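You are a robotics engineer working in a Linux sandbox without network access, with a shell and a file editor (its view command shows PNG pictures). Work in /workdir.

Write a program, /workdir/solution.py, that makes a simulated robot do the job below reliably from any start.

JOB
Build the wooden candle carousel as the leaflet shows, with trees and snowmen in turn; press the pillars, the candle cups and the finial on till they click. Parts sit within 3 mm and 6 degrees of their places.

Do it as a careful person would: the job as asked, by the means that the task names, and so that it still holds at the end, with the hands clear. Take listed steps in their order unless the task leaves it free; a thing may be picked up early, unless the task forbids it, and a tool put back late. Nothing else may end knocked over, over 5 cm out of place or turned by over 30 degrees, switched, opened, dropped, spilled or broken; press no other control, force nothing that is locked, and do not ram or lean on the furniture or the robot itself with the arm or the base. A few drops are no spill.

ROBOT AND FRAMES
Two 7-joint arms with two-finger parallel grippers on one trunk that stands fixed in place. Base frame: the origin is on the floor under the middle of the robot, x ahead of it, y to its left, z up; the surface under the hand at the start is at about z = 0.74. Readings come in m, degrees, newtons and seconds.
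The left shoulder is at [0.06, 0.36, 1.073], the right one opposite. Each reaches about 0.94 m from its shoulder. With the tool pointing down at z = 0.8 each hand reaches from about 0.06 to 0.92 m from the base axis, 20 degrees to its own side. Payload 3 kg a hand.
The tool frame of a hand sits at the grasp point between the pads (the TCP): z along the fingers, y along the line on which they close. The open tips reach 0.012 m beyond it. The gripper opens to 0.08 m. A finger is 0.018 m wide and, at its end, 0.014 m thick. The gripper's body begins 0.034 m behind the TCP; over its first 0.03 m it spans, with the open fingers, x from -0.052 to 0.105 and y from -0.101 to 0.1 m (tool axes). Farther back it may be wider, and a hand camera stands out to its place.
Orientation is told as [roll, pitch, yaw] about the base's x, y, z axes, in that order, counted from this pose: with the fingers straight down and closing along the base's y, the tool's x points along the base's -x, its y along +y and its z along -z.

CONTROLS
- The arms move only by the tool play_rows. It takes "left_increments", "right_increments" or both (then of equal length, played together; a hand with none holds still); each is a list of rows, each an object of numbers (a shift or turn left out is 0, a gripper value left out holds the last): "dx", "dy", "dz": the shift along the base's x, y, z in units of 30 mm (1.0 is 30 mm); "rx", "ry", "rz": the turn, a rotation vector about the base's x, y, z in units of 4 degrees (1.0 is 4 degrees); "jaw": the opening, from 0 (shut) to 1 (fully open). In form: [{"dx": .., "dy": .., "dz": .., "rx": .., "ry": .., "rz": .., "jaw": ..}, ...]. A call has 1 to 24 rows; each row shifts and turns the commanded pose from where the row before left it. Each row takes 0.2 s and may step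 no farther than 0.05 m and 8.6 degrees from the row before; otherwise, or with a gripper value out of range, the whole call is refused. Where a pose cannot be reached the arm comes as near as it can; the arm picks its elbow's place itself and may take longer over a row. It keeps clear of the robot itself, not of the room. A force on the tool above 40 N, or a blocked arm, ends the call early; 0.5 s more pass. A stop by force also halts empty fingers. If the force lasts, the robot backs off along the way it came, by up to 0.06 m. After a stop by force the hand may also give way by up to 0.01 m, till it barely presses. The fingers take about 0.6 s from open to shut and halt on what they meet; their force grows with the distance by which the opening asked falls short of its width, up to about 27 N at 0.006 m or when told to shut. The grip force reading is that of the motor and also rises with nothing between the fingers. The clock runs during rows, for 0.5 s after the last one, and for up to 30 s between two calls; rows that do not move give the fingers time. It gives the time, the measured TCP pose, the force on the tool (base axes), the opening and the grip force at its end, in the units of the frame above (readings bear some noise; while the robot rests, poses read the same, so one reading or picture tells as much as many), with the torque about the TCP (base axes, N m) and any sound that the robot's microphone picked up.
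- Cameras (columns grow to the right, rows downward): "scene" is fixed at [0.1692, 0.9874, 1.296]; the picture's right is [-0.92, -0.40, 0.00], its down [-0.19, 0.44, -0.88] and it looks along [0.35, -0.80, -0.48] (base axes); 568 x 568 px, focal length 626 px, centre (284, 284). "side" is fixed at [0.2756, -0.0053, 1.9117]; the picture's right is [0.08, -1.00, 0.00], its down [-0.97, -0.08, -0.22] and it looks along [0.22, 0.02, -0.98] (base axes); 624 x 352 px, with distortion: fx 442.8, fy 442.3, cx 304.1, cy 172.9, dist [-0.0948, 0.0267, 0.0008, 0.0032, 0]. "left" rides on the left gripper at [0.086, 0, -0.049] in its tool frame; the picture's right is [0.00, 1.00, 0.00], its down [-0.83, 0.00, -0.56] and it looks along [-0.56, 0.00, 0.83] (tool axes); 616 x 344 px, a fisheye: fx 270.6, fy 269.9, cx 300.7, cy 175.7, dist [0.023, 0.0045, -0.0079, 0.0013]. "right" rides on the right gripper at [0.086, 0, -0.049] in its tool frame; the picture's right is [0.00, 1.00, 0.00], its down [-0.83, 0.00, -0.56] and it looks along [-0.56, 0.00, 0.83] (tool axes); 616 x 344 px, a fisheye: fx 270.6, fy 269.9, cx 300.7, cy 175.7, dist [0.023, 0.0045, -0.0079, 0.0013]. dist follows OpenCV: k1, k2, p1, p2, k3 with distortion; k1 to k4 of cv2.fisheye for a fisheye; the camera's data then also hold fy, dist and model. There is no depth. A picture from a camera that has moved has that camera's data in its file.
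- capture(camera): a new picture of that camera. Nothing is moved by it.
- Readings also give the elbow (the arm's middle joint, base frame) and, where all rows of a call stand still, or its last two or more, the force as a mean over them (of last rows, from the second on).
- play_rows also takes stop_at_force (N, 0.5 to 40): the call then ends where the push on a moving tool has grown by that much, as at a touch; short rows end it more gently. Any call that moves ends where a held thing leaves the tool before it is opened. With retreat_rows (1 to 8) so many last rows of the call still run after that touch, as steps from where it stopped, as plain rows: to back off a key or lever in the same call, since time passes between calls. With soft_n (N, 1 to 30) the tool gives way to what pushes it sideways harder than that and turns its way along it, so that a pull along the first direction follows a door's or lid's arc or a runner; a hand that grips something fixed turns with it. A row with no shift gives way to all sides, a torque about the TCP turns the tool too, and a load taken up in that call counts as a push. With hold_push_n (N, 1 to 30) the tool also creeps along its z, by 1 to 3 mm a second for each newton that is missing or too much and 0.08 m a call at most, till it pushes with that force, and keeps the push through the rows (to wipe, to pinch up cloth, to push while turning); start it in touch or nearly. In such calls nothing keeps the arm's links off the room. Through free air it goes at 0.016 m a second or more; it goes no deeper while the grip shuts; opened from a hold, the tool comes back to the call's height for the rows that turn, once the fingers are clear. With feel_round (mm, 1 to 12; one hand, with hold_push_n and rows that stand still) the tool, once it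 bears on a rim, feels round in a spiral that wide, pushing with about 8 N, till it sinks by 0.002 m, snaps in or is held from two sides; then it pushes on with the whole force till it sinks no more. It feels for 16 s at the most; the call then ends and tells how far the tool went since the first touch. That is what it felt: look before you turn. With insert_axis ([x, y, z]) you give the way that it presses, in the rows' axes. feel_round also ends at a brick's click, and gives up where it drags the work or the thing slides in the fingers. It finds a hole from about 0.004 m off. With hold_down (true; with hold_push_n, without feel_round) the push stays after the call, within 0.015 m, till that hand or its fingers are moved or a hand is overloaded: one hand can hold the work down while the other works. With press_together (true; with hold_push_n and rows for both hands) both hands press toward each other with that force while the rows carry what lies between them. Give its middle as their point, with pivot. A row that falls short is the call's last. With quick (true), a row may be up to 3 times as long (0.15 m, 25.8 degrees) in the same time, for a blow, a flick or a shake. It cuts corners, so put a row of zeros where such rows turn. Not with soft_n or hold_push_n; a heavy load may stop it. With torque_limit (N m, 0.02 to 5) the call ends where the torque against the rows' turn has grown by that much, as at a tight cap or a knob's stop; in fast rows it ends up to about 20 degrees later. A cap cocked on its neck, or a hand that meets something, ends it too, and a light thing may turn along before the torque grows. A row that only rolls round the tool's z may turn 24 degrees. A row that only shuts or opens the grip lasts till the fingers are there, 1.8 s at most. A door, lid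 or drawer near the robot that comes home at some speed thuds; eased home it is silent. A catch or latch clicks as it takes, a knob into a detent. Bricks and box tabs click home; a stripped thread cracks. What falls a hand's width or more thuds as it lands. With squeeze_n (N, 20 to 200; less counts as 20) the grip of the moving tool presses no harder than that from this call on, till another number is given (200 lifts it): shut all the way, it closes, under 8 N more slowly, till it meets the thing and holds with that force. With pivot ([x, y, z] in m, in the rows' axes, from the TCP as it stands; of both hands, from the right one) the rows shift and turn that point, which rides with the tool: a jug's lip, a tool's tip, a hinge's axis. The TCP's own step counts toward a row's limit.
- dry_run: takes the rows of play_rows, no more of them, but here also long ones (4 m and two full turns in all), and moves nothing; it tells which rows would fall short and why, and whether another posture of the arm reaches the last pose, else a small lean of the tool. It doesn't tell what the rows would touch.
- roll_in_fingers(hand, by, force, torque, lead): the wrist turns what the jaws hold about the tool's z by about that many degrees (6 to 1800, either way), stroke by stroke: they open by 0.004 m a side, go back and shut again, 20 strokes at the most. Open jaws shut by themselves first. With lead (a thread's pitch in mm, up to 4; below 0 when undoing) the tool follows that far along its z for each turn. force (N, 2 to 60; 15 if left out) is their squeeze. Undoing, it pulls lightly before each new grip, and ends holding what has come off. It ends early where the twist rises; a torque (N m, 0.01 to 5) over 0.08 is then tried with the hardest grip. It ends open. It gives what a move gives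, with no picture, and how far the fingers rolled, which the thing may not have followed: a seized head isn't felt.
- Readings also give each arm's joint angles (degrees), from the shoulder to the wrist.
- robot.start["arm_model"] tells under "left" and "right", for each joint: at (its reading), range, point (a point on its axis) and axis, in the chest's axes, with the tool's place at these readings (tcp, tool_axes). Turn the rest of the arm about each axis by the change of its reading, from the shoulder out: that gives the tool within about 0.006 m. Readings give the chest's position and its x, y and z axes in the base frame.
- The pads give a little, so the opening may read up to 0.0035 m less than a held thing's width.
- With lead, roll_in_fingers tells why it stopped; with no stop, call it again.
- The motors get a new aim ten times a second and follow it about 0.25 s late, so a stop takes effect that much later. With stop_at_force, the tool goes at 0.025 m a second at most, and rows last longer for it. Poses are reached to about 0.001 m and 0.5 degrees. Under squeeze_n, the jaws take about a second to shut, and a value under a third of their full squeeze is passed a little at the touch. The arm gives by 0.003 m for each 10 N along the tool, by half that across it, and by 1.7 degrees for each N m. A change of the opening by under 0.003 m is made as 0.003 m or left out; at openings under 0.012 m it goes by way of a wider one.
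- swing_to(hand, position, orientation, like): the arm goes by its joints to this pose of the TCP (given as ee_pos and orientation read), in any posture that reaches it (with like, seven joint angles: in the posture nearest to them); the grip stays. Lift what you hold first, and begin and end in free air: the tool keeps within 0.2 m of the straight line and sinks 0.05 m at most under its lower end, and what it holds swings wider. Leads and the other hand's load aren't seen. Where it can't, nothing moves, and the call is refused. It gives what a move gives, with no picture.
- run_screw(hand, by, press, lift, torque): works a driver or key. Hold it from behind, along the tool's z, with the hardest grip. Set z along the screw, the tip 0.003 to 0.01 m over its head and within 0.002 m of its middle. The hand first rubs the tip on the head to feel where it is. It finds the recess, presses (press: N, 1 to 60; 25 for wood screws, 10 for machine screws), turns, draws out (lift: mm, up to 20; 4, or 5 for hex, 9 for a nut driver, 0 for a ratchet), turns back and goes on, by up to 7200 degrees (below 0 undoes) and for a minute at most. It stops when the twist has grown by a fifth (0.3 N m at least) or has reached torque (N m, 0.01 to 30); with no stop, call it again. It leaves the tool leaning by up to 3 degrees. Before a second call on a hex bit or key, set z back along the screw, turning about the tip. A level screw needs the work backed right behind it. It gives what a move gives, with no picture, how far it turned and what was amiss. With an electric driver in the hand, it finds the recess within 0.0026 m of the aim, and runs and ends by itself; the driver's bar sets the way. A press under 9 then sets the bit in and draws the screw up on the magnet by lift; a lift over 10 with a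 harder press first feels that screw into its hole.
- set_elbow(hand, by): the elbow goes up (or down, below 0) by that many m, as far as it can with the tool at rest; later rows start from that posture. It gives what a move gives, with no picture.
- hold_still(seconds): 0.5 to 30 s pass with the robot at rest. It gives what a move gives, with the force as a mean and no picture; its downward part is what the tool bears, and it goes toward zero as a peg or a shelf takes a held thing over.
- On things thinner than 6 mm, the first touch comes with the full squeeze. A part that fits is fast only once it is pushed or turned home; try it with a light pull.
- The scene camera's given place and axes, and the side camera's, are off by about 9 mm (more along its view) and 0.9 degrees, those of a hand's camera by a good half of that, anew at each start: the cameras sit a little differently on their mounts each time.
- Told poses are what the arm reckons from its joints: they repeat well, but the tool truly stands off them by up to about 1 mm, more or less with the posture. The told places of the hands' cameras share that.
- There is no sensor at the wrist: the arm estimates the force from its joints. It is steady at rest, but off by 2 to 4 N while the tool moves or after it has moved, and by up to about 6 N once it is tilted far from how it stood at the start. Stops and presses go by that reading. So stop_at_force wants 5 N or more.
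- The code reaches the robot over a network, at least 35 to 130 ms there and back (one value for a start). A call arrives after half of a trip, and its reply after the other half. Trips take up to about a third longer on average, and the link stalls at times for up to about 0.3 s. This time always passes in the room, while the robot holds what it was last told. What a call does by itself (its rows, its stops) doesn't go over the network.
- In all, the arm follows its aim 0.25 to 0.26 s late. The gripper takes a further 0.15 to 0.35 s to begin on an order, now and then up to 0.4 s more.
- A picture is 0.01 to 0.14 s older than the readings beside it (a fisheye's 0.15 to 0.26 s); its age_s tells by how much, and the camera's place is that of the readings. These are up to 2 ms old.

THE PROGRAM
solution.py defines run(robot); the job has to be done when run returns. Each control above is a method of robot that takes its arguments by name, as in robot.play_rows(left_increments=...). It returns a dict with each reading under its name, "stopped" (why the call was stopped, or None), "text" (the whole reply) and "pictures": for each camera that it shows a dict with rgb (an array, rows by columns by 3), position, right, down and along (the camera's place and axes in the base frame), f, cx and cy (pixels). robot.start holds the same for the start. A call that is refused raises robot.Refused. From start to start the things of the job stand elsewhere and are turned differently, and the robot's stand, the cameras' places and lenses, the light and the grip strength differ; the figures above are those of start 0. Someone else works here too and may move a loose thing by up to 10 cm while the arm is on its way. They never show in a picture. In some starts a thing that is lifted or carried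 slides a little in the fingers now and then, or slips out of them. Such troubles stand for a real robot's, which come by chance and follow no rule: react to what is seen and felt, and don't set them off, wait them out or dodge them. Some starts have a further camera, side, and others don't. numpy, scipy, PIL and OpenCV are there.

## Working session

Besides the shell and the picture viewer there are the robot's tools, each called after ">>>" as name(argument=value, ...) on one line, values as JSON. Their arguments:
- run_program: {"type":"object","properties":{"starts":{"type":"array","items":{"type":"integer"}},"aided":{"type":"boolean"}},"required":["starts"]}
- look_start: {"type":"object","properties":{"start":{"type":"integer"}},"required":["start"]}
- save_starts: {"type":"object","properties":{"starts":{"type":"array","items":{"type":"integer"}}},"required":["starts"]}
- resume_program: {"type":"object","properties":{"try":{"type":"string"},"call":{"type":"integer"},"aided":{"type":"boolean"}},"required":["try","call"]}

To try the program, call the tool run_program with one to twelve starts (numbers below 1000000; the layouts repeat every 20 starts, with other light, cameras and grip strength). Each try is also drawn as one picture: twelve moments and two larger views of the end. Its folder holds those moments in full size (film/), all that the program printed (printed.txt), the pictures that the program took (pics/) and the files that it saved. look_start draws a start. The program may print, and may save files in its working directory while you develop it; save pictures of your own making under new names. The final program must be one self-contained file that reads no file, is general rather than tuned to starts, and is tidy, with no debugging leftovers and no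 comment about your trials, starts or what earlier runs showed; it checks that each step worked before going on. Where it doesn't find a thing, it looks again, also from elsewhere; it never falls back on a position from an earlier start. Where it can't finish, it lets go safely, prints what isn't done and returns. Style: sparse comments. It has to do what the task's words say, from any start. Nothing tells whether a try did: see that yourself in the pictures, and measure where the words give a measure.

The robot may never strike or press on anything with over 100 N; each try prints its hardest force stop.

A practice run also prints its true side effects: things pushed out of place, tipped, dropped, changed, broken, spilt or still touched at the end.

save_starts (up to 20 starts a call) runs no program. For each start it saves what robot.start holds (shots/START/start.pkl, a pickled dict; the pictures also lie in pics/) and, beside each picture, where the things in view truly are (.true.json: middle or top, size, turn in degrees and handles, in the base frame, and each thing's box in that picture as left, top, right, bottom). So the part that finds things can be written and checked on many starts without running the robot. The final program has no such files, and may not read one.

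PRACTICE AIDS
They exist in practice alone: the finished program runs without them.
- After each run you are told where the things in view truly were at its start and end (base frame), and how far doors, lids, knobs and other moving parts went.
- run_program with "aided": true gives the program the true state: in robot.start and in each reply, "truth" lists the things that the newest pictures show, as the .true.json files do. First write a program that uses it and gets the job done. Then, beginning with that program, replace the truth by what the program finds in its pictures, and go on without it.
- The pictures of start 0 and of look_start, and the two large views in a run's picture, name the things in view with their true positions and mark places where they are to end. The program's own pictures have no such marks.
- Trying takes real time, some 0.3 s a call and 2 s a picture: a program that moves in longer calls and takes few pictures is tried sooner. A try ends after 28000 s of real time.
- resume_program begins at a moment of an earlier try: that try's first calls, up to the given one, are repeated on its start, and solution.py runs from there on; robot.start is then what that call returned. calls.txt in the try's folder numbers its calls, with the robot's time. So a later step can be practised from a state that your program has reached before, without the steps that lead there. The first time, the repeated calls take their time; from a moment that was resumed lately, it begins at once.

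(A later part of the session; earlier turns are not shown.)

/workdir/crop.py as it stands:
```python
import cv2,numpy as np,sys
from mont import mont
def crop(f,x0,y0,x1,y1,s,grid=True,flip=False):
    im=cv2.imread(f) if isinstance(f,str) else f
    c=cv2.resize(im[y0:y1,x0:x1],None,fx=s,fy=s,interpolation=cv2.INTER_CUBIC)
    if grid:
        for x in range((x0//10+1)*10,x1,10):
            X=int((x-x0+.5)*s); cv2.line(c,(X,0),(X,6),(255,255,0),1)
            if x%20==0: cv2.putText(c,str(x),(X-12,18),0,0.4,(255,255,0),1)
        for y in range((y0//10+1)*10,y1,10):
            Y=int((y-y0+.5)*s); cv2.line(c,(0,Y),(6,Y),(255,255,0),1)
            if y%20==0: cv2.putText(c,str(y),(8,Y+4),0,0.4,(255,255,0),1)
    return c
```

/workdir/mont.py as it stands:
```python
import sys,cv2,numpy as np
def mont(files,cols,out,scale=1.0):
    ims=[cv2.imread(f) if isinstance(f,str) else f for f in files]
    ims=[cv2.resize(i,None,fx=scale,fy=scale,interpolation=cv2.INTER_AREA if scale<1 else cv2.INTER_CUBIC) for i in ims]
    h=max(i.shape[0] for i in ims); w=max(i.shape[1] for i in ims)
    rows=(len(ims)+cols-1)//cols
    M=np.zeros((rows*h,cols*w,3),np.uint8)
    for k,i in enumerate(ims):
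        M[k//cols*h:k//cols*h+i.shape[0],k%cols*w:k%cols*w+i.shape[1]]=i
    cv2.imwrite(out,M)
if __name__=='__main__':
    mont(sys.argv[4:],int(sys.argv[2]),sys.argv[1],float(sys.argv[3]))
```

```bash
cd /workdir; grep -v "^left_\|^right_\|^chest" runs/005_start7/printed.txt | cut -c1-330 | sed 's/ T \[[^]]*\]//; s/{} \[\]//'
```

```text
play 8 {} t 2.2 [0.4495, -0.3507, 1.0999] [0.0, 0.0, 0.0] F [-0.4, 0.0, 0.3] w 0.0799 0.0 
play 1 {} t 2.9 [0.607, 0.2968, 1.0491] [0.0, 0.0, 0.1] F [0.5, 0.7, -0.1] w 0.0799 0.0 
play 4 {} t 4.5 [0.7113, 0.3748, 1.0497] [0.0, 0.1, 0.1] F [-0.9, -0.1, -2.3] w 0.0401 0.1 
play 6 {} t 6.2 [0.7108, 0.374, 0.9087] [0.0, 0.0, 0.1] F [0.1, 1.1, 0.3] w 0.0401 0.1 
play 1 {} t 7.4 [0.7108, 0.374, 0.9087] [0.0, 0.0, 0.1] F [-0.2, 1.3, 0.5] w 0.0043 39.9 
play 4 {} t 8.9 [0.7113, 0.3744, 0.9641] [0.0, 0.0, 0.1] F [-2.4, -2.0, -1.0] w 0.0043 39.9 
play 8 {} t 11.1 [0.6042, 0.172, 0.9643] [0.0, 0.0, 0.1] F [0.2, -0.4, -2.5] w 0.0043 39.6 
offset 0.004
play 3 {} t 12.4 [0.6045, 0.1764, 0.9561] [0.0, 0.0, 0.1] F [-2.2, 0.6, -1.7] w 0.0043 40.2 
play 9 {'stop_at_force': 6} t 13.8 [0.6049, 0.1757, 0.9517] [0.0, 0.0, 0.1] F [-1.3, 0.4, -0.8] w 0.0043 40.1 {'stopped': "stopped in row 4 (left hand): the force on the tool changed by as much as was asked; the commanded pose now lies on the row's line, as far along as the tool got", 'stopped in row 4 (le
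stopped in row 4 (left hand): the force on the tool changed by as much as was asked; the commanded pose now lies on the row's line, as far along as the tool got above seat 0.017699999999999938
play 3 {} t 15.0 [0.6047, 0.1762, 0.9587] [0.0, 0.0, 0.1] F [-0.3, 1.4, -3.3] w 0.0043 40.2 
offset 0.003
play 3 {} t 16.1 [0.6049, 0.176, 0.9556] [0.0, 0.0, 0.1] F [-1.5, 1.0, -2.9] w 0.0043 40.0 
play 9 {'stop_at_force': 6} t 17.5 [0.6054, 0.1758, 0.9517] [0.0, 0.0, 0.1] F [-1.3, 0.1, -0.8] w 0.0043 39.0 {'stopped': "stopped in row 4 (left hand): the force on the tool changed by as much as was asked; the commanded pose now lies on the row's line, as far along as the tool got", 'stopped in row 4 (left
stopped in row 4 (left hand): the force on the tool changed by as much as was asked; the commanded pose now lies on the row's line, as far along as the tool got above seat 0.017699999999999938
play 3 {} t 18.7 [0.6044, 0.1754, 0.9587] [0.0, 0.0, 0.1] F [0.4, -0.1, -1.9] w 0.0043 40.4 
offset 0.002
play 3 {} t 19.8 [0.604, 0.174, 0.956] [0.0, 0.0, 0.1] F [-0.6, 1.5, -2.1] w 0.0043 40.4 
play 9 {'stop_at_force': 6} t 22.4 [0.6045, 0.174, 0.9338] [-0.2, -0.1, 0.1] F [-1.3, -0.3, -1.4] w 0.0043 40.1 {'stopped': "stopped in row 9 (left hand): the force on the tool changed by as much as was asked; the commanded pose now lies on the row's line, as far along as the tool got", 'stopped in row 9 (
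stopped in row 9 (left hand): the force on the tool changed by as much as was asked; the commanded pose now lies on the row's line, as far along as the tool got above seat -0.000200000000000089
play 3 {} t 23.6 [0.604, 0.1743, 0.9591] [0.0, 0.0, 0.1] F [-1.0, 1.9, -0.9] w 0.0043 40.2 
offset 0.0015
play 3 {} t 24.8 [0.6041, 0.1743, 0.9559] [0.0, 0.0, 0.1] F [-0.9, 1.0, -0.6] w 0.0043 40.2 
play 9 {'stop_at_force': 6} t 27.1 [0.6046, 0.1738, 0.9337] [-0.2, 0.0, 0.1] F [0.1, 0.0, 2.8] w 0.0043 40.2 
None above seat -0.000300000000000078
play 3 {} t 28.3 [0.6039, 0.1748, 0.9589] [0.0, 0.0, 0.1] F [0.1, 0.3, -0.7] w 0.0043 39.7 
offset 0.001
play 3 {} t 29.5 [0.6044, 0.1739, 0.9556] [0.0, 0.0, 0.1] F [-0.7, 1.1, -0.8] w 0.0043 39.9 
play 9 {'stop_at_force': 6} t 31.9 [0.6043, 0.1733, 0.9338] [-0.2, 0.0, 0.1] F [-1.8, 0.2, 2.9] w 0.0043 40.5 
None above seat -0.000200000000000089
play 3 {} t 33.0 [0.6043, 0.1734, 0.9577] [0.0, 0.0, 0.1] F [-0.5, 0.9, -1.5] w 0.0043 40.3 
offset 0.0
play 3 {} t 34.2 [0.6047, 0.1727, 0.9557] [0.0, 0.0, 0.1] F [0.0, -0.1, -2.4] w 0.0043 40.3 
play 9 {'stop_at_force': 6} t 36.9 [0.605, 0.1727, 0.9339] [0.0, 0.0, 0.1] F [-0.6, -1.4, -0.1] w 0.0043 39.9 {'stopped': "stopped in row 9 (left hand): the force on the tool changed by as much as was asked; the commanded pose now lies on the row's line, as far along as the tool got", 'stopped in row 9 (lef
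stopped in row 9 (left hand): the force on the tool changed by as much as was asked; the commanded pose now lies on the row's line, as far along as the tool got above seat -0.00010000000000010001
time_s: 36.9
left joints allow a turn about the tool's z of: [260.0, -100.0]
stopped in row 9 (left hand): the force on the tool changed by as much as was asked; the commanded pose now lies on the row's line, as far along as the tool got
play 1 {} t 38.0 [0.605, 0.1727, 0.9339] [0.0, 0.0, 0.1] F [-0.1, -1.1, -0.2] w 0.0403 0.1 
play 4 {} t 39.4 [0.6044, 0.173, 1.0] [0.0, 0.0, 0.1] F [-1.1, 0.0, -0.7] w 0.0403 0.0 
play 4 {} t 40.9 [0.6047, 0.1728, 0.9452] [0.0, 0.0, 0.1] F [-0.7, 1.1, -1.3] w 0.0403 0.1 
play 1 {} t 42.2 [0.6046, 0.1728, 0.9452] [-0.1, 0.0, 0.1] F [-0.5, 1.0, -1.4] w 0.0043 40.0 
play 5 {} t 43.8 [0.6046, 0.1727, 0.9452] [-0.1, 0.0, 9.5] F [-0.9, -2.6, -0.1] w 0.0043 39.5 
play 1 {} t 45.0 [0.6046, 0.1727, 0.9452] [-0.1, 0.0, 9.5] F [-0.8, -2.6, -0.2] w 0.0403 0.0 
play 4 {} t 46.3 [0.6045, 0.1727, 0.9998] [-0.1, 0.0, 9.5] F [0.4, 2.1, -0.8] w 0.0403 0.1 
play 4 {} t 47.7 [0.6046, 0.1727, 0.9997] [-0.1, 0.1, -0.2] F [-0.4, -1.7, -2.3] w 0.0403 0.1 
play 12 {} t 56.4 [0.4998, 0.55, 1.0499] [-0.1, 0.0, -0.2] F [-0.4, 1.1, -0.5] w 0.0403 0.0 
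play 9 {} t 58.8 [0.4497, -0.1003, 0.9997] [-0.3, -35.0, 19.9] F [-1.3, 0.1, -0.2] w 0.0799 0.0 
play 1 {} t 59.6 [0.4497, -0.1004, 0.9997] [-0.3, -35.0, 19.9] F [-1.3, -0.1, -0.2] w 0.0799 0.0 
play 4 {} t 61.2 [0.4204, 0.0146, 0.9003] [0.0, -34.8, 19.9] F [-0.8, 0.4, -0.1] w 0.0401 0.1 
play 6 {} t 63.0 [0.4208, 0.0145, 0.7788] [0.1, -34.9, 19.9] F [-0.6, 0.8, -0.4] w 0.0401 0.1 
play 1 {} t 64.2 [0.4208, 0.0145, 0.7787] [0.1, -34.9, 19.9] F [-0.5, 0.8, -0.4] w 0.0192 40.2 
play 5 {} t 65.8 [0.4209, 0.0148, 0.88] [0.1, -34.8, 19.9] F [-0.5, 0.9, -0.9] w 0.0192 40.2 
play 8 {} t 68.3 [0.5751, 0.1601, 0.8799] [0.1, -34.8, 19.9] F [-0.4, 0.7, -0.1] w 0.0192 40.2 
offset 0.003
play 4 {} t 69.7 [0.5719, 0.1593, 0.8251] [0.1, -34.8, 19.9] F [0.1, 0.3, -1.1] w 0.0192 40.4 
play 6 {'stop_at_force': 6} t 71.4 [0.5728, 0.1593, 0.8189] [0.1, -34.8, 19.9] F [0.2, 0.8, -1.8] w 0.0192 40.0 {'stopped': "stopped in row 5 (right hand): the force on the tool changed by as much as was asked; the commanded pose now lies on the row's line, as far along as the tool got", 'stopped in row 5 
stopped in row 5 (right hand): the force on the tool changed by as much as was asked; the commanded pose now lies on the row's line, as far along as the tool got above seat 0.007899999999999907
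play 3 {} t 72.5 [0.5721, 0.1596, 0.8262] [0.1, -34.8, 19.9] F [-0.2, 0.3, -2.1] w 0.0192 39.9 
offset 0.002
play 3 {} t 73.7 [0.5733, 0.1605, 0.8248] [0.1, -34.8, 19.9] F [0.4, 0.4, -1.4] w 0.0192 39.9 
play 6 {'stop_at_force': 6} t 75.8 [0.5735, 0.1611, 0.8114] [0.1, -34.8, 19.9] F [-0.6, -0.1, 0.1] w 0.0192 40.2 {'stopped': "stopped in row 6 (right hand): the force on the tool changed by as much as was asked; the commanded pose now lies on the row's line, as far along as the tool got", 'stopped in row 6 
stopped in row 6 (right hand): the force on the tool changed by as much as was asked; the commanded pose now lies on the row's line, as far along as the tool got above seat 0.00039999999999995595
play 3 {} t 76.9 [0.5733, 0.1608, 0.8265] [0.1, -34.8, 19.9] F [-0.8, 0.5, -2.0] w 0.0192 39.8 
offset 0.0015
play 3 {} t 78.1 [0.5739, 0.1601, 0.8251] [0.1, -34.8, 19.9] F [-1.1, 0.9, -0.8] w 0.0192 39.5 
play 6 {'stop_at_force': 6} t 80.3 [0.5736, 0.1605, 0.8113] [0.1, -34.8, 19.9] F [-0.4, -0.6, -0.2] w 0.0192 39.8 {'stopped': "stopped in row 6 (right hand): the force on the tool changed by as much as was asked; the commanded pose now lies on the row's line, as far along as the tool got", 'stopped in row 6
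stopped in row 6 (right hand): the force on the tool changed by as much as was asked; the commanded pose now lies on the row's line, as far along as the tool got above seat 0.00029999999999996696
play 3 {} t 81.5 [0.5738, 0.1599, 0.8268] [0.1, -34.8, 19.9] F [1.3, 0.1, -0.6] w 0.0192 39.7 
offset 0.001
play 3 {} t 82.6 [0.5745, 0.1608, 0.8249] [0.1, -34.8, 19.9] F [0.0, 0.6, -0.4] w 0.0192 39.9 
play 6 {'stop_at_force': 6} t 84.1 [0.5745, 0.1605, 0.8194] [0.1, -34.8, 19.9] F [0.5, -0.2, -0.9] w 0.0192 40.5 {'stopped': "stopped in row 4 (right hand): the force on the tool changed by as much as was asked; the commanded pose now lies on the row's line, as far along as the tool got", 'stopped in row 4 
stopped in row 4 (right hand): the force on the tool changed by as much as was asked; the commanded pose now lies on the row's line, as far along as the tool got above seat 0.008399999999999963
play 3 {} t 85.3 [0.5746, 0.1607, 0.8267] [0.1, -34.8, 19.9] F [-0.5, 0.0, -1.9] w 0.0192 40.1 
offset 0.0
play 3 {} t 86.4 [0.5756, 0.1613, 0.8248] [0.1, -34.8, 19.9] F [-1.1, 0.3, -1.1] w 0.0192 39.6 
play 6 {'stop_at_force': 6} t 88.0 [0.5753, 0.1612, 0.82] [0.1, -34.8, 19.9] F [-0.4, 0.3, -0.1] w 0.0192 39.8 {'stopped': "stopped in row 4 (right hand): the force on the tool changed by as much as was asked; the commanded pose now lies on the row's line, as far along as the tool got", 'stopped in row 4 (ri
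stopped in row 4 (right hand): the force on the tool changed by as much as was asked; the commanded pose now lies on the row's line, as far along as the tool got above seat 0.008999999999999897
play 1 {} t 89.4 [0.5761, 0.161, 0.8206] [0.1, -34.8, 19.9] F [-0.1, 0.1, 0.1] w 0.0343 0.0 
play 4 {} t 90.8 [0.5385, 0.1473, 0.8597] [0.1, -34.8, 19.9] F [0.0, 0.0, -0.6] w 0.0343 0.1 
play 6 {} t 92.6 [0.5382, 0.1475, 1.0008] [0.1, -34.8, 19.9] F [0.2, -0.1, -1.6] w 0.0343 0.0 
play 9 {} t 95.0 [0.6004, -0.1007, 1.0004] [0.2, -0.2, -0.1] F [-0.4, 1.2, -0.5] w 0.0343 0.1 
play 1 {} t 95.8 [0.6003, -0.1005, 1.0004] [0.1, -0.3, 0.0] F [-0.4, 1.2, -0.5] w 0.0343 0.0 
play 3 {} t 96.9 [0.659, -0.1724, 0.9501] [0.1, -7.9, 0.2] F [1.2, 0.7, 0.6] w 0.0403 0.1 
play 5 {} t 98.5 [0.6591, -0.1728, 0.8562] [0.0, -8.0, 0.1] F [-0.6, 0.2, -0.2] w 0.0403 0.0 
play 1 {} t 99.7 [0.659, -0.1729, 0.8563] [0.0, -8.0, 0.1] F [-0.6, 0.3, 0.0] w 0.0192 40.0 
play 5 {} t 101.4 [0.6598, -0.1724, 0.9404] [0.0, -8.0, 0.1] F [-1.8, -0.7, -1.1] w 0.0192 39.9 
play 5 {} t 103.0 [0.6597, -0.1725, 1.02] [0.0, -8.2, 0.1] F [-0.4, -1.0, -0.3] w 0.0192 40.0 
play 10 {} t 105.6 [0.5616, 0.1231, 1.0208] [0.1, -8.1, 47.3] F [0.4, -0.9, -0.9] w 0.0192 39.9 
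play 6 {} t 107.3 [0.562, 0.1225, 0.8901] [0.1, -8.1, 47.3] F [-0.3, 0.3, 0.1] w 0.019 39.5 
offset 0.003
play 3 {} t 108.6 [0.5605, 0.1202, 0.8843] [0.1, -8.1, 47.3] F [0.0, -0.4, 1.0] w 0.019 40.3 
play 6 {'stop_at_force': 6} t 110.5 [0.5597, 0.1205, 0.8715] [0.1, -8.1, 47.3] F [0.2, 0.9, 1.3] w 0.019 40.2 {'stopped': "stopped in row 6 (right hand): the force on the tool changed by as much as was asked; the commanded pose now lies on the row's line, as far along as the tool got", 'stopped in row 6 (ri
stopped in row 6 (right hand): the force on the tool changed by as much as was asked; the commanded pose now lies on the row's line, as far along as the tool got above seat 0.0015000000000000568
play 3 {} t 111.7 [0.5604, 0.1202, 0.8858] [0.1, -8.1, 47.3] F [0.1, 0.3, -1.2] w 0.019 40.6 
offset 0.002
play 3 {} t 113.0 [0.5604, 0.1217, 0.8838] [0.1, -8.1, 47.3] F [0.3, -0.6, -0.2] w 0.019 40.6 
play 6 {'stop_at_force': 6} t 114.9 [0.5601, 0.1218, 0.8715] [0.0, -8.1, 47.3] F [0.9, 0.3, 1.1] w 0.019 40.1 {'stopped': "stopped in row 6 (right hand): the force on the tool changed by as much as was asked; the commanded pose now lies on the row's line, as far along as the tool got", 'stopped in row 6 (ri
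stopped in row 6 (right hand): the force on the tool changed by as much as was asked; the commanded pose now lies on the row's line, as far along as the tool got above seat 0.0015000000000000568
play 3 {} t 116.3 [0.5603, 0.1215, 0.8861] [0.1, -8.1, 47.3] F [0.2, 0.4, -0.6] w 0.019 40.1 
offset 0.0015
play 3 {} t 117.4 [0.5603, 0.1223, 0.8835] [0.1, -8.1, 47.3] F [-0.1, 0.4, -0.6] w 0.019 40.2 
play 6 {'stop_at_force': 6} t 119.5 [0.5608, 0.1225, 0.8715] [0.0, -8.1, 47.3] F [-0.1, 0.8, 0.4] w 0.019 40.0 {'stopped': "stopped in row 6 (right hand): the force on the tool changed by as much as was asked; the commanded pose now lies on the row's line, as far along as the tool got", 'stopped in row 6 (r
stopped in row 6 (right hand): the force on the tool changed by as much as was asked; the commanded pose now lies on the row's line, as far along as the tool got above seat 0.0015000000000000568
play 3 {} t 120.7 [0.5607, 0.122, 0.8854] [0.1, -8.1, 47.3] F [-1.3, 0.5, -0.6] w 0.0192 39.7 
offset 0.001
play 3 {} t 121.8 [0.5599, 0.1228, 0.8843] [0.1, -8.1, 47.3] F [-1.0, 0.1, 0.0] w 0.019 39.7 
play 6 {'stop_at_force': 6} t 123.8 [0.5601, 0.1226, 0.8716] [0.0, -8.1, 47.3] F [0.2, 0.6, 0.1] w 0.0192 40.1 {'stopped': "stopped in row 6 (right hand): the force on the tool changed by as much as was asked; the commanded pose now lies on the row's line, as far along as the tool got", 'stopped in row 6 (r
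stopped in row 6 (right hand): the force on the tool changed by as much as was asked; the commanded pose now lies on the row's line, as far along as the tool got above seat 0.0016000000000000458
play 3 {} t 125.0 [0.5599, 0.1224, 0.8856] [0.1, -8.1, 47.3] F [0.2, -1.5, -1.0] w 0.0192 39.9 
offset 0.0
play 3 {} t 126.1 [0.5609, 0.1229, 0.8835] [0.1, -8.1, 47.3] F [0.7, -1.4, -1.0] w 0.0192 39.9 
play 6 {'stop_at_force': 6} t 128.0 [0.5611, 0.123, 0.8716] [0.0, -8.1, 47.3] F [0.3, 0.3, 0.5] w 0.0192 40.3 {'stopped': "stopped in row 6 (right hand): the force on the tool changed by as much as was asked; the commanded pose now lies on the row's line, as far along as the tool got", 'stopped in row 6 (ri
stopped in row 6 (right hand): the force on the tool changed by as much as was asked; the commanded pose now lies on the row's line, as far along as the tool got above seat 0.0016000000000000458
play 8 {'stop_at_force': 10} t 129.4 [0.5614, 0.1235, 0.8716] [0.1, -8.1, 47.3] F [-0.2, -0.8, 1.0] w 0.0192 39.9 {'stopped': "stopped in row 4 (right hand): the force on the tool changed by as much as was asked; the commanded pose now lies on the row's line, as far along as the tool got", 'stopped in row 4 
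10 stopped in row 4 (right hand): the force on the tool changed by as much as was asked; the commanded pose now lies on the row's line, as far along as the tool got above seat 0.0016000000000000458
play 8 {'stop_at_force': 15} t 131.3 [0.5612, 0.1231, 0.8703] [0.1, -8.2, 47.3] F [0.3, -0.8, 0.0] w 0.019 40.1 {'stopped': "stopped in row 6 (right hand): the force on the tool changed by as much as was asked; the commanded pose now lies on the row's line, as far along as the tool got", 'heard': 'snap', 'sto
15 stopped in row 6 (right hand): the force on the tool changed by as much as was asked; the commanded pose now lies on the row's line, as far along as the tool got above seat 0.00029999999999996696
play 8 {'stop_at_force': 20} t 133.4 [0.5612, 0.123, 0.8703] [0.1, -8.3, 47.3] F [-0.2, 0.0, 0.7] w 0.019 39.4 {'stopped': "stopped in row 8 (right hand): the force on the tool changed by as much as was asked; the commanded pose now lies on the row's line, as far along as the tool got", 'stopped in row 8 (r
20 stopped in row 8 (right hand): the force on the tool changed by as much as was asked; the commanded pose now lies on the row's line, as far along as the tool got above seat 0.00029999999999996696
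play 8 {'stop_at_force': 25} t 135.7 [0.5613, 0.123, 0.8702] [0.0, -8.2, 47.3] F [-1.7, -1.5, 1.7] w 0.019 40.0 {'stopped': "stopped in row 8 (right hand): the force on the tool changed by as much as was asked; the commanded pose now lies on the row's line, as far along as the tool got", 'stopped in row 8 (r
25 stopped in row 8 (right hand): the force on the tool changed by as much as was asked; the commanded pose now lies on the row's line, as far along as the tool got above seat 0.00019999999999997797
play 8 {'stop_at_force': 30} t 137.9 [0.5616, 0.1232, 0.8702] [0.0, -8.6, 47.3] F [-6.4, -5.2, 28.1] w 0.019 39.6 
30 None above seat 0.00019999999999997797
time_s: 137.9
right joints allow a turn about the tool's z of: [160.0, -190.0]
play 1 {} t 140.0 [0.562, 0.1233, 0.8699] [0.0, -8.7, 47.3] F [0.1, 0.4, -0.7] w 0.0341 0.1 
play 6 {} t 141.8 [0.5608, 0.123, 0.9996] [0.2, -8.3, 47.3] F [-0.2, -0.2, -0.2] w 0.0341 0.1 
```

```bash
cd /workdir; ls; ls runs; ls runs/005_start7 | head -80; cat xlib.py; cat off.py
```

```text
cal7.pkl
cal7_left.npy
cal7_right.npy
cam.py
crop.py
m1.py
m2.py
m3.py
m4.py
mont.py
off.py
pics
runs
shots
solution.py
start0
tr.py
v
xlib.py
002_start0
003_start7
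004_start7
005_start7
calls.txt
film
film.png
pi_grip.pkl
pi_grip.png
pi_lift.pkl
pi_lift.png
pi_on.pkl
pi_on.png
pi_on2.pkl
pi_on2.png
pi_over.pkl
pi_over.png
pics
printed.txt
sn_grip.pkl
sn_grip.png
sn_lift.pkl
sn_lift.png
sn_near0.0.pkl
sn_near0.0.png
sn_near0.003.pkl
sn_near0.003.png
sn_on.pkl
sn_on.png
sn_on2.pkl
sn_on2.png
sn_over.pkl
sn_over.png
solution.py
tt_grip.pkl
tt_grip.png
tt_lift.pkl
tt_lift.png
tt_on.pkl
tt_on.png
tt_on2.pkl
tt_on2.png
tt_on3.pkl
tt_on3.png
tt_over.pkl
tt_over.png
import numpy as np, cv2, pickle, time
from scipy.spatial.transform import Rotation as Rot
R0=np.diag([-1.,1.,-1.])
def ori(roll=0,pitch=0,yaw=0): return Rot.from_euler('xyz',[roll,pitch,yaw],degrees=True).as_matrix()@R0
CAMP=np.array([0.086,0,-0.049])
class X:
    def __init__(s,robot):
        s.r=robot; s.last=robot.start; s.n=0; s.log=[]
    def pos(s,h): return np.array(s.last[h+'_ee_pos'])
    def rot(s,h): return ori(*s.last[h+'_orientation'])
    def play(s,h,rows,**k):
        t=time.time()
        s.last=s.r.play_rows(**{h+'_increments':rows},**k)
        s.show(h,'play %d %s'%(len(rows),k)); return s.last
    def show(s,h,tag=''):
        L=s.last
        extra={k:v for k,v in L.items() if not k.startswith(('left_','right_','left j','right j','stops so','chest','pictures','text','truth','time_s','arm_model')) and v is not None}
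        print(tag,'t',L['time_s'],L[h+'_ee_pos'],L[h+'_orientation'],'F',L[h+'_ft_force'],'T',L[h+'_torque'],'w',L[h+'_width'],L[h+'_grip_force'],extra,list(L.get('pictures',{})))
    def rows(s,h,p,R=None,step=0.04,turn=7,jaw=None):
        d=np.asarray(p)-s.pos(h)
        rv=np.zeros(3) if R is None else Rot.from_matrix(R@s.rot(h).T).as_rotvec(degrees=True)
        n=int(max(1,np.ceil(np.linalg.norm(d)/step),np.ceil(np.linalg.norm(rv)/turn)))
        row=dict(zip(('dx','dy','dz','rx','ry','rz'),map(float,np.r_[d/n/0.03,rv/n/4])))
        if jaw is not None: row['jaw']=jaw
        return [dict(row) for _ in range(n)]
    def go(s,h,p,R=None,step=0.04,turn=7,jaw=None,settle=2,**k):
        rows=s.rows(h,p,R,step,turn,jaw)+[{'dx':0.0}]*settle
        while rows:
            s.play(h,rows[:24],**k); rows=rows[24:]
            if s.last['stopped']: break
        return s.last
    def jaw(s,h,w,**k): return s.play(h,[{'jaw':w/0.08}],**k)
    def snap(s,cam,name):
        r=s.r.capture(camera=cam); p=r['pictures'][cam]
        if 'left_ee_pos' in r: s.last=r
        p=dict(p); p['state']={k:v for k,v in s.last.items() if k not in('pictures','text')}
        pickle.dump(p,open(f'{name}.pkl','wb')); cv2.imwrite(f'{name}.png',p['rgb'][...,::-1])
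        return p
    def camgo(s,h,c,R,**k): return s.go(h,np.asarray(c)-R@CAMP,R,**k)
    def lookat(s,h,t,dist,R,**k):
        a=R@np.array([-0.563,0,0.826]); return s.camgo(h,np.asarray(t)-a*dist,R,**k)
class Y(X):
    """tracks the commanded pose"""
    def __init__(s,robot):
        super().__init__(robot)
        s.cp={h:np.array(robot.start[h+'_ee_pos']) for h in('left','right')}
        s.cr={h:ori(*robot.start[h+'_orientation']) for h in('left','right')}
    def mpos(s,h): return np.array(s.last[h+'_ee_pos'])
    def pos(s,h): return s.cp[h].copy()
    def rot(s,h): return s.cr[h]
    def play(s,h,rows,**k):
        super().play(h,rows,**k)
        for r in rows:
            s.cp[h]=s.cp[h]+0.03*np.array([r.get(a,0) for a in('dx','dy','dz')])
            s.cr[h]=Rot.from_rotvec([4*r.get(a,0) for a in('rx','ry','rz')],degrees=True).as_matrix()@s.cr[h]
        if s.last['stopped'] or 'hold_push_n' in k or any('out of reach' in a for a in s.last):
            s.cp[h]=s.mpos(h); s.cr[h]=ori(*s.last[h+'_orientation'])
        return s.last
    def up(s,h,z,**k): return s.go(h,np.r_[s.pos(h)[:2],z],**k)
    def touch(s,h,z,f=6,step=0.003):
        return s.go(h,np.r_[s.pos(h)[:2],z],step=step,settle=0,stop_at_force=f)
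    def pick(s,h,p,R,op=0.04,zs=0.95):
        s.up(h,max(zs,s.pos(h)[2]),settle=0); s.go(h,[p[0],p[1],zs],R,jaw=op/0.08,settle=0); s.go(h,p,R); s.jaw(h,0)
# offline measuring tools
import numpy as np, cv2, pickle, glob
from scipy.spatial.transform import Rotation as Rot
from scipy.optimize import least_squares
from scipy.ndimage import map_coordinates
from crop import crop
from mont import mont
class V:
    def __init__(s,p,corr=None):
        if isinstance(p,str): s.name=p; p=pickle.load(open(p,'rb'))
        s.p=p; s.rgb=p['rgb']; s.C0=np.array(p['position'],float)
        M=np.array([p['right'],p['down'],p['along']],float); u,_,vt=np.linalg.svd(M); s.M0=u@vt
        f=s.rgb.astype(np.float32)
        s.feat=np.dstack([f.mean(2),(f[...,0]-f[...,1])*1.0,((f[...,0]+f[...,1])/2-f[...,2])*1.0])
        s.feat=cv2.GaussianBlur(s.feat,(0,0),0.6)
        s.set(np.zeros(6) if corr is None else corr)
    def set(s,c):
        s.C=s.C0+c[:3]@s.M0; s.M=Rot.from_rotvec(c[3:6]).as_matrix()@s.M0
    def proj(s,X):
        p=s.p; c=(np.atleast_2d(X)-s.C)@s.M.T
        r=np.hypot(c[:,0],c[:,1])+1e-12; th=np.arctan2(r,c[:,2]); k=p['dist']; t2=th*th
        q=th*(1+t2*(k[0]+t2*(k[1]+t2*(k[2]+t2*k[3]))))/r
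        return np.c_[p['cx']+p['f']*c[:,0]*q,p['cy']+p['fy']*c[:,1]*q]
    def ray(s,uv):
        p=s.p; uv=np.atleast_2d(np.asarray(uv,float))
        x=(uv[:,0]-p['cx'])/p['f']; y=(uv[:,1]-p['cy'])/p['fy']
        rd=np.hypot(x,y)+1e-12; th=rd.copy(); k=p['dist']
        for _ in range(8):
            t2=th*th; th=rd/(1+t2*(k[0]+t2*(k[1]+t2*(k[2]+t2*k[3]))))
        return np.c_[x/rd*np.sin(th),y/rd*np.sin(th),np.cos(th)]@s.M
    def plane(s,uv,z):
        d=s.ray(uv); return s.C+d*((z-s.C[2])/d[:,2])[:,None]
    def rz(s,uv,axis):
        # radius and height of a silhouette pixel about a vertical axis
        d=s.ray(uv); a=np.asarray(axis)[:2]-s.C[:2]; t=(d[:,:2]@a)/(d[:,:2]**2).sum(1)
        P=s.C+d*t[:,None]; return np.c_[np.linalg.norm(P[:,:2]-np.asarray(axis)[:2],axis=1),P[:,2]]
    def edges(s,uv,n,L):
        t=np.arange(-L-0.5,L+0.51,0.25)
        q=uv[:,None]+n[:,None]*t[None,:,None]
        tn=np.c_[-n[:,1],n[:,0]][:,None]
        f=sum(cv2.remap(s.feat,(q+tn*k)[...,0].astype(np.float32),(q+tn*k)[...,1].astype(np.float32),cv2.INTER_CUBIC) for k in(-.7,0,.7))/3
        g=np.linalg.norm(f[:,4:]-f[:,:-4],axis=2); t=t[2:-2]
        pk=np.zeros_like(g,bool); pk[:,1:-1]=(g[:,1:-1]>=g[:,2:])&(g[:,1:-1]>=g[:,:-2])
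        sc=np.sqrt(g)*pk*np.exp(-.5*(t/(L*0.8))**2)
        i=np.clip(sc.argmax(1),1,len(t)-2); k=np.arange(len(uv))
        a,b,c=g[k,i-1],g[k,i],g[k,i+1]
        off=t[i]+0.25*np.clip(.5*(a-c)/np.minimum(a-2*b+c,-1e-6),-1,1)
        w=np.clip(b/15,0,1)*(sc.max(1)>0)
        return off,w
def tri(obs):
    A=np.zeros((3,3));b=np.zeros(3)
    for v,uv in obs:
        d=v.ray(uv)[0]; M=np.eye(3)-np.outer(d,d); A+=M; b+=M@v.C
    return np.linalg.solve(A,b)
def lathe_samples(prof,C,step,crease=True):
    """prof: (r,z) from bottom axis outward/up to top axis. C camera in the object's frame. -> i,t,phi,tangent"""
    prof=np.asarray(prof,float); d=np.diff(prof,axis=0); ln=np.hypot(*d.T)+1e-12; nr,nz=d[:,1]/ln,-d[:,0]/ln
    rho,a0=np.hypot(C[0],C[1]),np.arctan2(C[1],C[0]); out=[]
    face=lambda j,r,z,ph:nr[j]*(rho*np.cos(ph)-r)+nz[j]*(C[2]-z)>0
    for j in range(len(d)):
        if abs(nr[j])>1e-3:
            c=(nr[j]*prof[j,0]+nz[j]*(prof[j,1]-C[2]))/(nr[j]*rho)
            if abs(c)<1 and nr[j]>0:
                m=max(1,int(ln[j]/step))
                for sg in(1,-1):
                    ph=a0+sg*np.arccos(c)
                    for t in (np.arange(m)+.5)/m: out.append((j,t,ph,d[j,0]*np.cos(ph)/ln[j],d[j,0]*np.sin(ph)/ln[j],d[j,1]/ln[j],1))
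        r,z=prof[j]
        if j>0 and r>1e-4:
            m=max(8,int(2*np.pi*r/step)); ph=(np.arange(m)+.5)/m*2*np.pi
            f0,f1=face(j-1,r,z,ph),face(j,r,z,ph)
            bend=nr[j-1]*nz[j]-nz[j-1]*nr[j]; dot=nr[j-1]*nr[j]+nz[j-1]*nz[j]
            sil=(f0!=f1)&(bend>0); cr=f0&f1&(dot<0.8)&crease
            for p_,s_ in zip(ph[sil|cr],sil[sil|cr]): out.append((j,0,a0+p_,-np.sin(a0+p_),np.cos(a0+p_),0,s_))
    S=np.array(out).reshape(-1,7)
    P=lathe_pts(prof,S)
    return S[~hidden(prof,P,C)]
def inside(prof,r,z):
    a,b=prof[:-1],prof[1:]; cnt=np.zeros(r.shape,int)
    for p,q in zip(a,b):
        if p[1]!=q[1]:
            m=(z>=min(p[1],q[1]))&(z<max(p[1],q[1])); cnt+=m&(r<p[0]+(z-p[1])/(q[1]-p[1])*(q[0]-p[0])-1e-4)
    return cnt%2==1
def hidden(prof,P,C):
    prof=np.asarray(prof,float)
    d=C-P; d/=np.linalg.norm(d,axis=1)[:,None]; t=np.r_[np.arange(0.0008,0.02,0.0006),np.arange(0.02,0.16,0.002)]
    Q=P[:,None]+d[:,None]*t[None,:,None]
    return inside(prof,np.hypot(Q[...,0],Q[...,1]),Q[...,2]).any(1)
def lathe_pts(prof,S):
    prof=np.asarray(prof,float); i=S[:,0].astype(int); t=S[:,1:2]
    rz=prof[i]*(1-t)+prof[i+1]*t
    return np.c_[rz[:,0]*np.cos(S[:,2]),rz[:,0]*np.sin(S[:,2]),rz[:,1]]
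def fit(views,model,x,sig,Ls=(4,3,2,1.5,1.5),camfn=None,step=2.0,crease=True,mask=None,verbose=True):
    """model(x)->list of (prof,pos,R); camfn(x,k)->corr"""
    x=np.array(x,float); x0=x.copy(); sig=np.asarray(sig,float)
    def setc(x):
        if camfn:
            for k,v in enumerate(views): v.set(camfn(x,k))
    for L in Ls:
        setc(x); obs=[]; parts=model(x)
        for k,v in enumerate(views):
            for j,(prof,pos,R) in enumerate(parts):
                C=(v.C-pos)@R; S=lathe_samples(prof,C,step*np.linalg.norm(C)/270*(2.5 if np.max(np.array(prof)[:,0])>0.05 else 1),crease)
                if not len(S): continue
                P=lathe_pts(prof,S)@R.T+pos; ok=np.ones(len(P),bool)
                for j2,(pr2,pos2,R2) in enumerate(parts):
                    if j2!=j: ok&=~hidden(pr2,(P-pos2)@R2,(v.C-pos2)@R2)
                uv=v.proj(P); tn=v.proj(P+1e-4*S[:,3:6]@R.T)-uv; tn/=np.linalg.norm(tn,axis=1)[:,None]+1e-12
                n=np.c_[tn[:,1],-tn[:,0]]
                ok&=(uv[:,0]>30)&(uv[:,0]<580)&(uv[:,1]>4)&(uv[:,1]<339)&~((uv[:,1]>245)&(np.abs(np.abs(uv[:,0]-300)-160)<70))
                if ok.sum()<2: continue
                off,w=v.edges(uv[ok],n[ok],L)
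                obs.append((k,j,S[ok],uv[ok]+n[ok]*off[:,None],n[ok],w))
        def res(y):
            xx=x0+y*sig; setc(xx); parts=model(xx); r=[]
            for k,j,S,e,n,w in obs:
                prof,pos,R=parts[j]; r.append(((views[k].proj(lathe_pts(prof,S)@R.T+pos)-e)*n).sum(1))
            return np.concatenate(r)
        W=np.concatenate([o[5] for o in obs]); y=(x-x0)/sig
        r0=res(y); J=np.stack([(res(y+1e-3*e)-r0)/1e-3 for e in np.eye(len(y))],1); dy=np.zeros(len(y))
        for it in range(15):
            r=r0+J@dy; w=W/(1+(r/(L*0.25))**2)/0.5**2
            H=J.T@(J*w[:,None])+np.eye(len(y)); dy=-np.linalg.solve(H,J.T@(w*r0)+y)
        x=x0+(y+dy)*sig
    setc(x)
    if verbose: print('n',len(r),'mad',np.median(np.abs(r[W>.5])).round(3))
    fit.sd=np.sqrt(np.diag(np.linalg.inv(H)))*sig; fit.obs=obs
    return x
def draw(v,parts,s=4,pad=15,box=None,crease=True):
    UV=[]
    for prof,pos,R in parts:
        C=(v.C-pos)@R; S=lathe_samples(prof,C,2*np.linalg.norm(C)/270,crease)
        if len(S): UV.append(v.proj(lathe_pts(prof,S)@R.T+pos))
    UV=np.vstack(UV)
    x0,y0=np.maximum(UV.min(0).astype(int)-pad,0); x1,y1=np.minimum(UV.max(0).astype(int)+pad,(616,344))
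    if box: x0,y0,x1,y1=box
    c=crop(v.rgb[...,::-1].copy(),x0,y0,x1,y1,s)
    for u in UV: cv2.circle(c,(int((u[0]-x0+.5)*s),int((u[1]-y0+.5)*s)),1,(0,255,0),-1)
    return c
I3=np.eye(3)
def peg(r,h,c): return [(0,0),(r,0),(r,h-c),(r-c,h),(0,h)]
def rectify(v,axis,z0,z1,rmax,ppm=8):
    a=np.asarray(axis,float)[:2]; d=a-v.C[:2]; d/=np.linalg.norm(d); e=np.array([d[1],-d[0]])
    r=np.arange(-rmax,rmax,1/ppm)/1000; z=np.arange(z1,z0,-1/ppm)/1000
    Rr,Z=np.meshgrid(r,z); P=np.c_[a[0]+Rr.ravel()*e[0],a[1]+Rr.ravel()*e[1],0.74+Z.ravel()]
    uv=v.proj(P).reshape(*Z.shape,2).astype(np.float32)
    im=cv2.remap(v.rgb[...,::-1].copy(),uv[...,0],uv[...,1],cv2.INTER_CUBIC)
    for zz in range(int(z0),int(z1)):
        Y=int((z1-zz)*ppm); cv2.line(im,(0,Y),(10 if zz%5==0 else 4,Y),(255,255,0),1)
        if zz%5==0: cv2.putText(im,str(zz),(12,Y+4),0,0.4,(255,255,0),1)
    for rr in range(-int(rmax),int(rmax)):
        X=int((rr+rmax)*ppm); cv2.line(im,(X,0),(X,10 if rr%5==0 else 4),(255,255,0),1)
        if rr%5==0: cv2.putText(im,str(rr),(X-6,22),0,0.4,(255,255,0),1)
    return im
```

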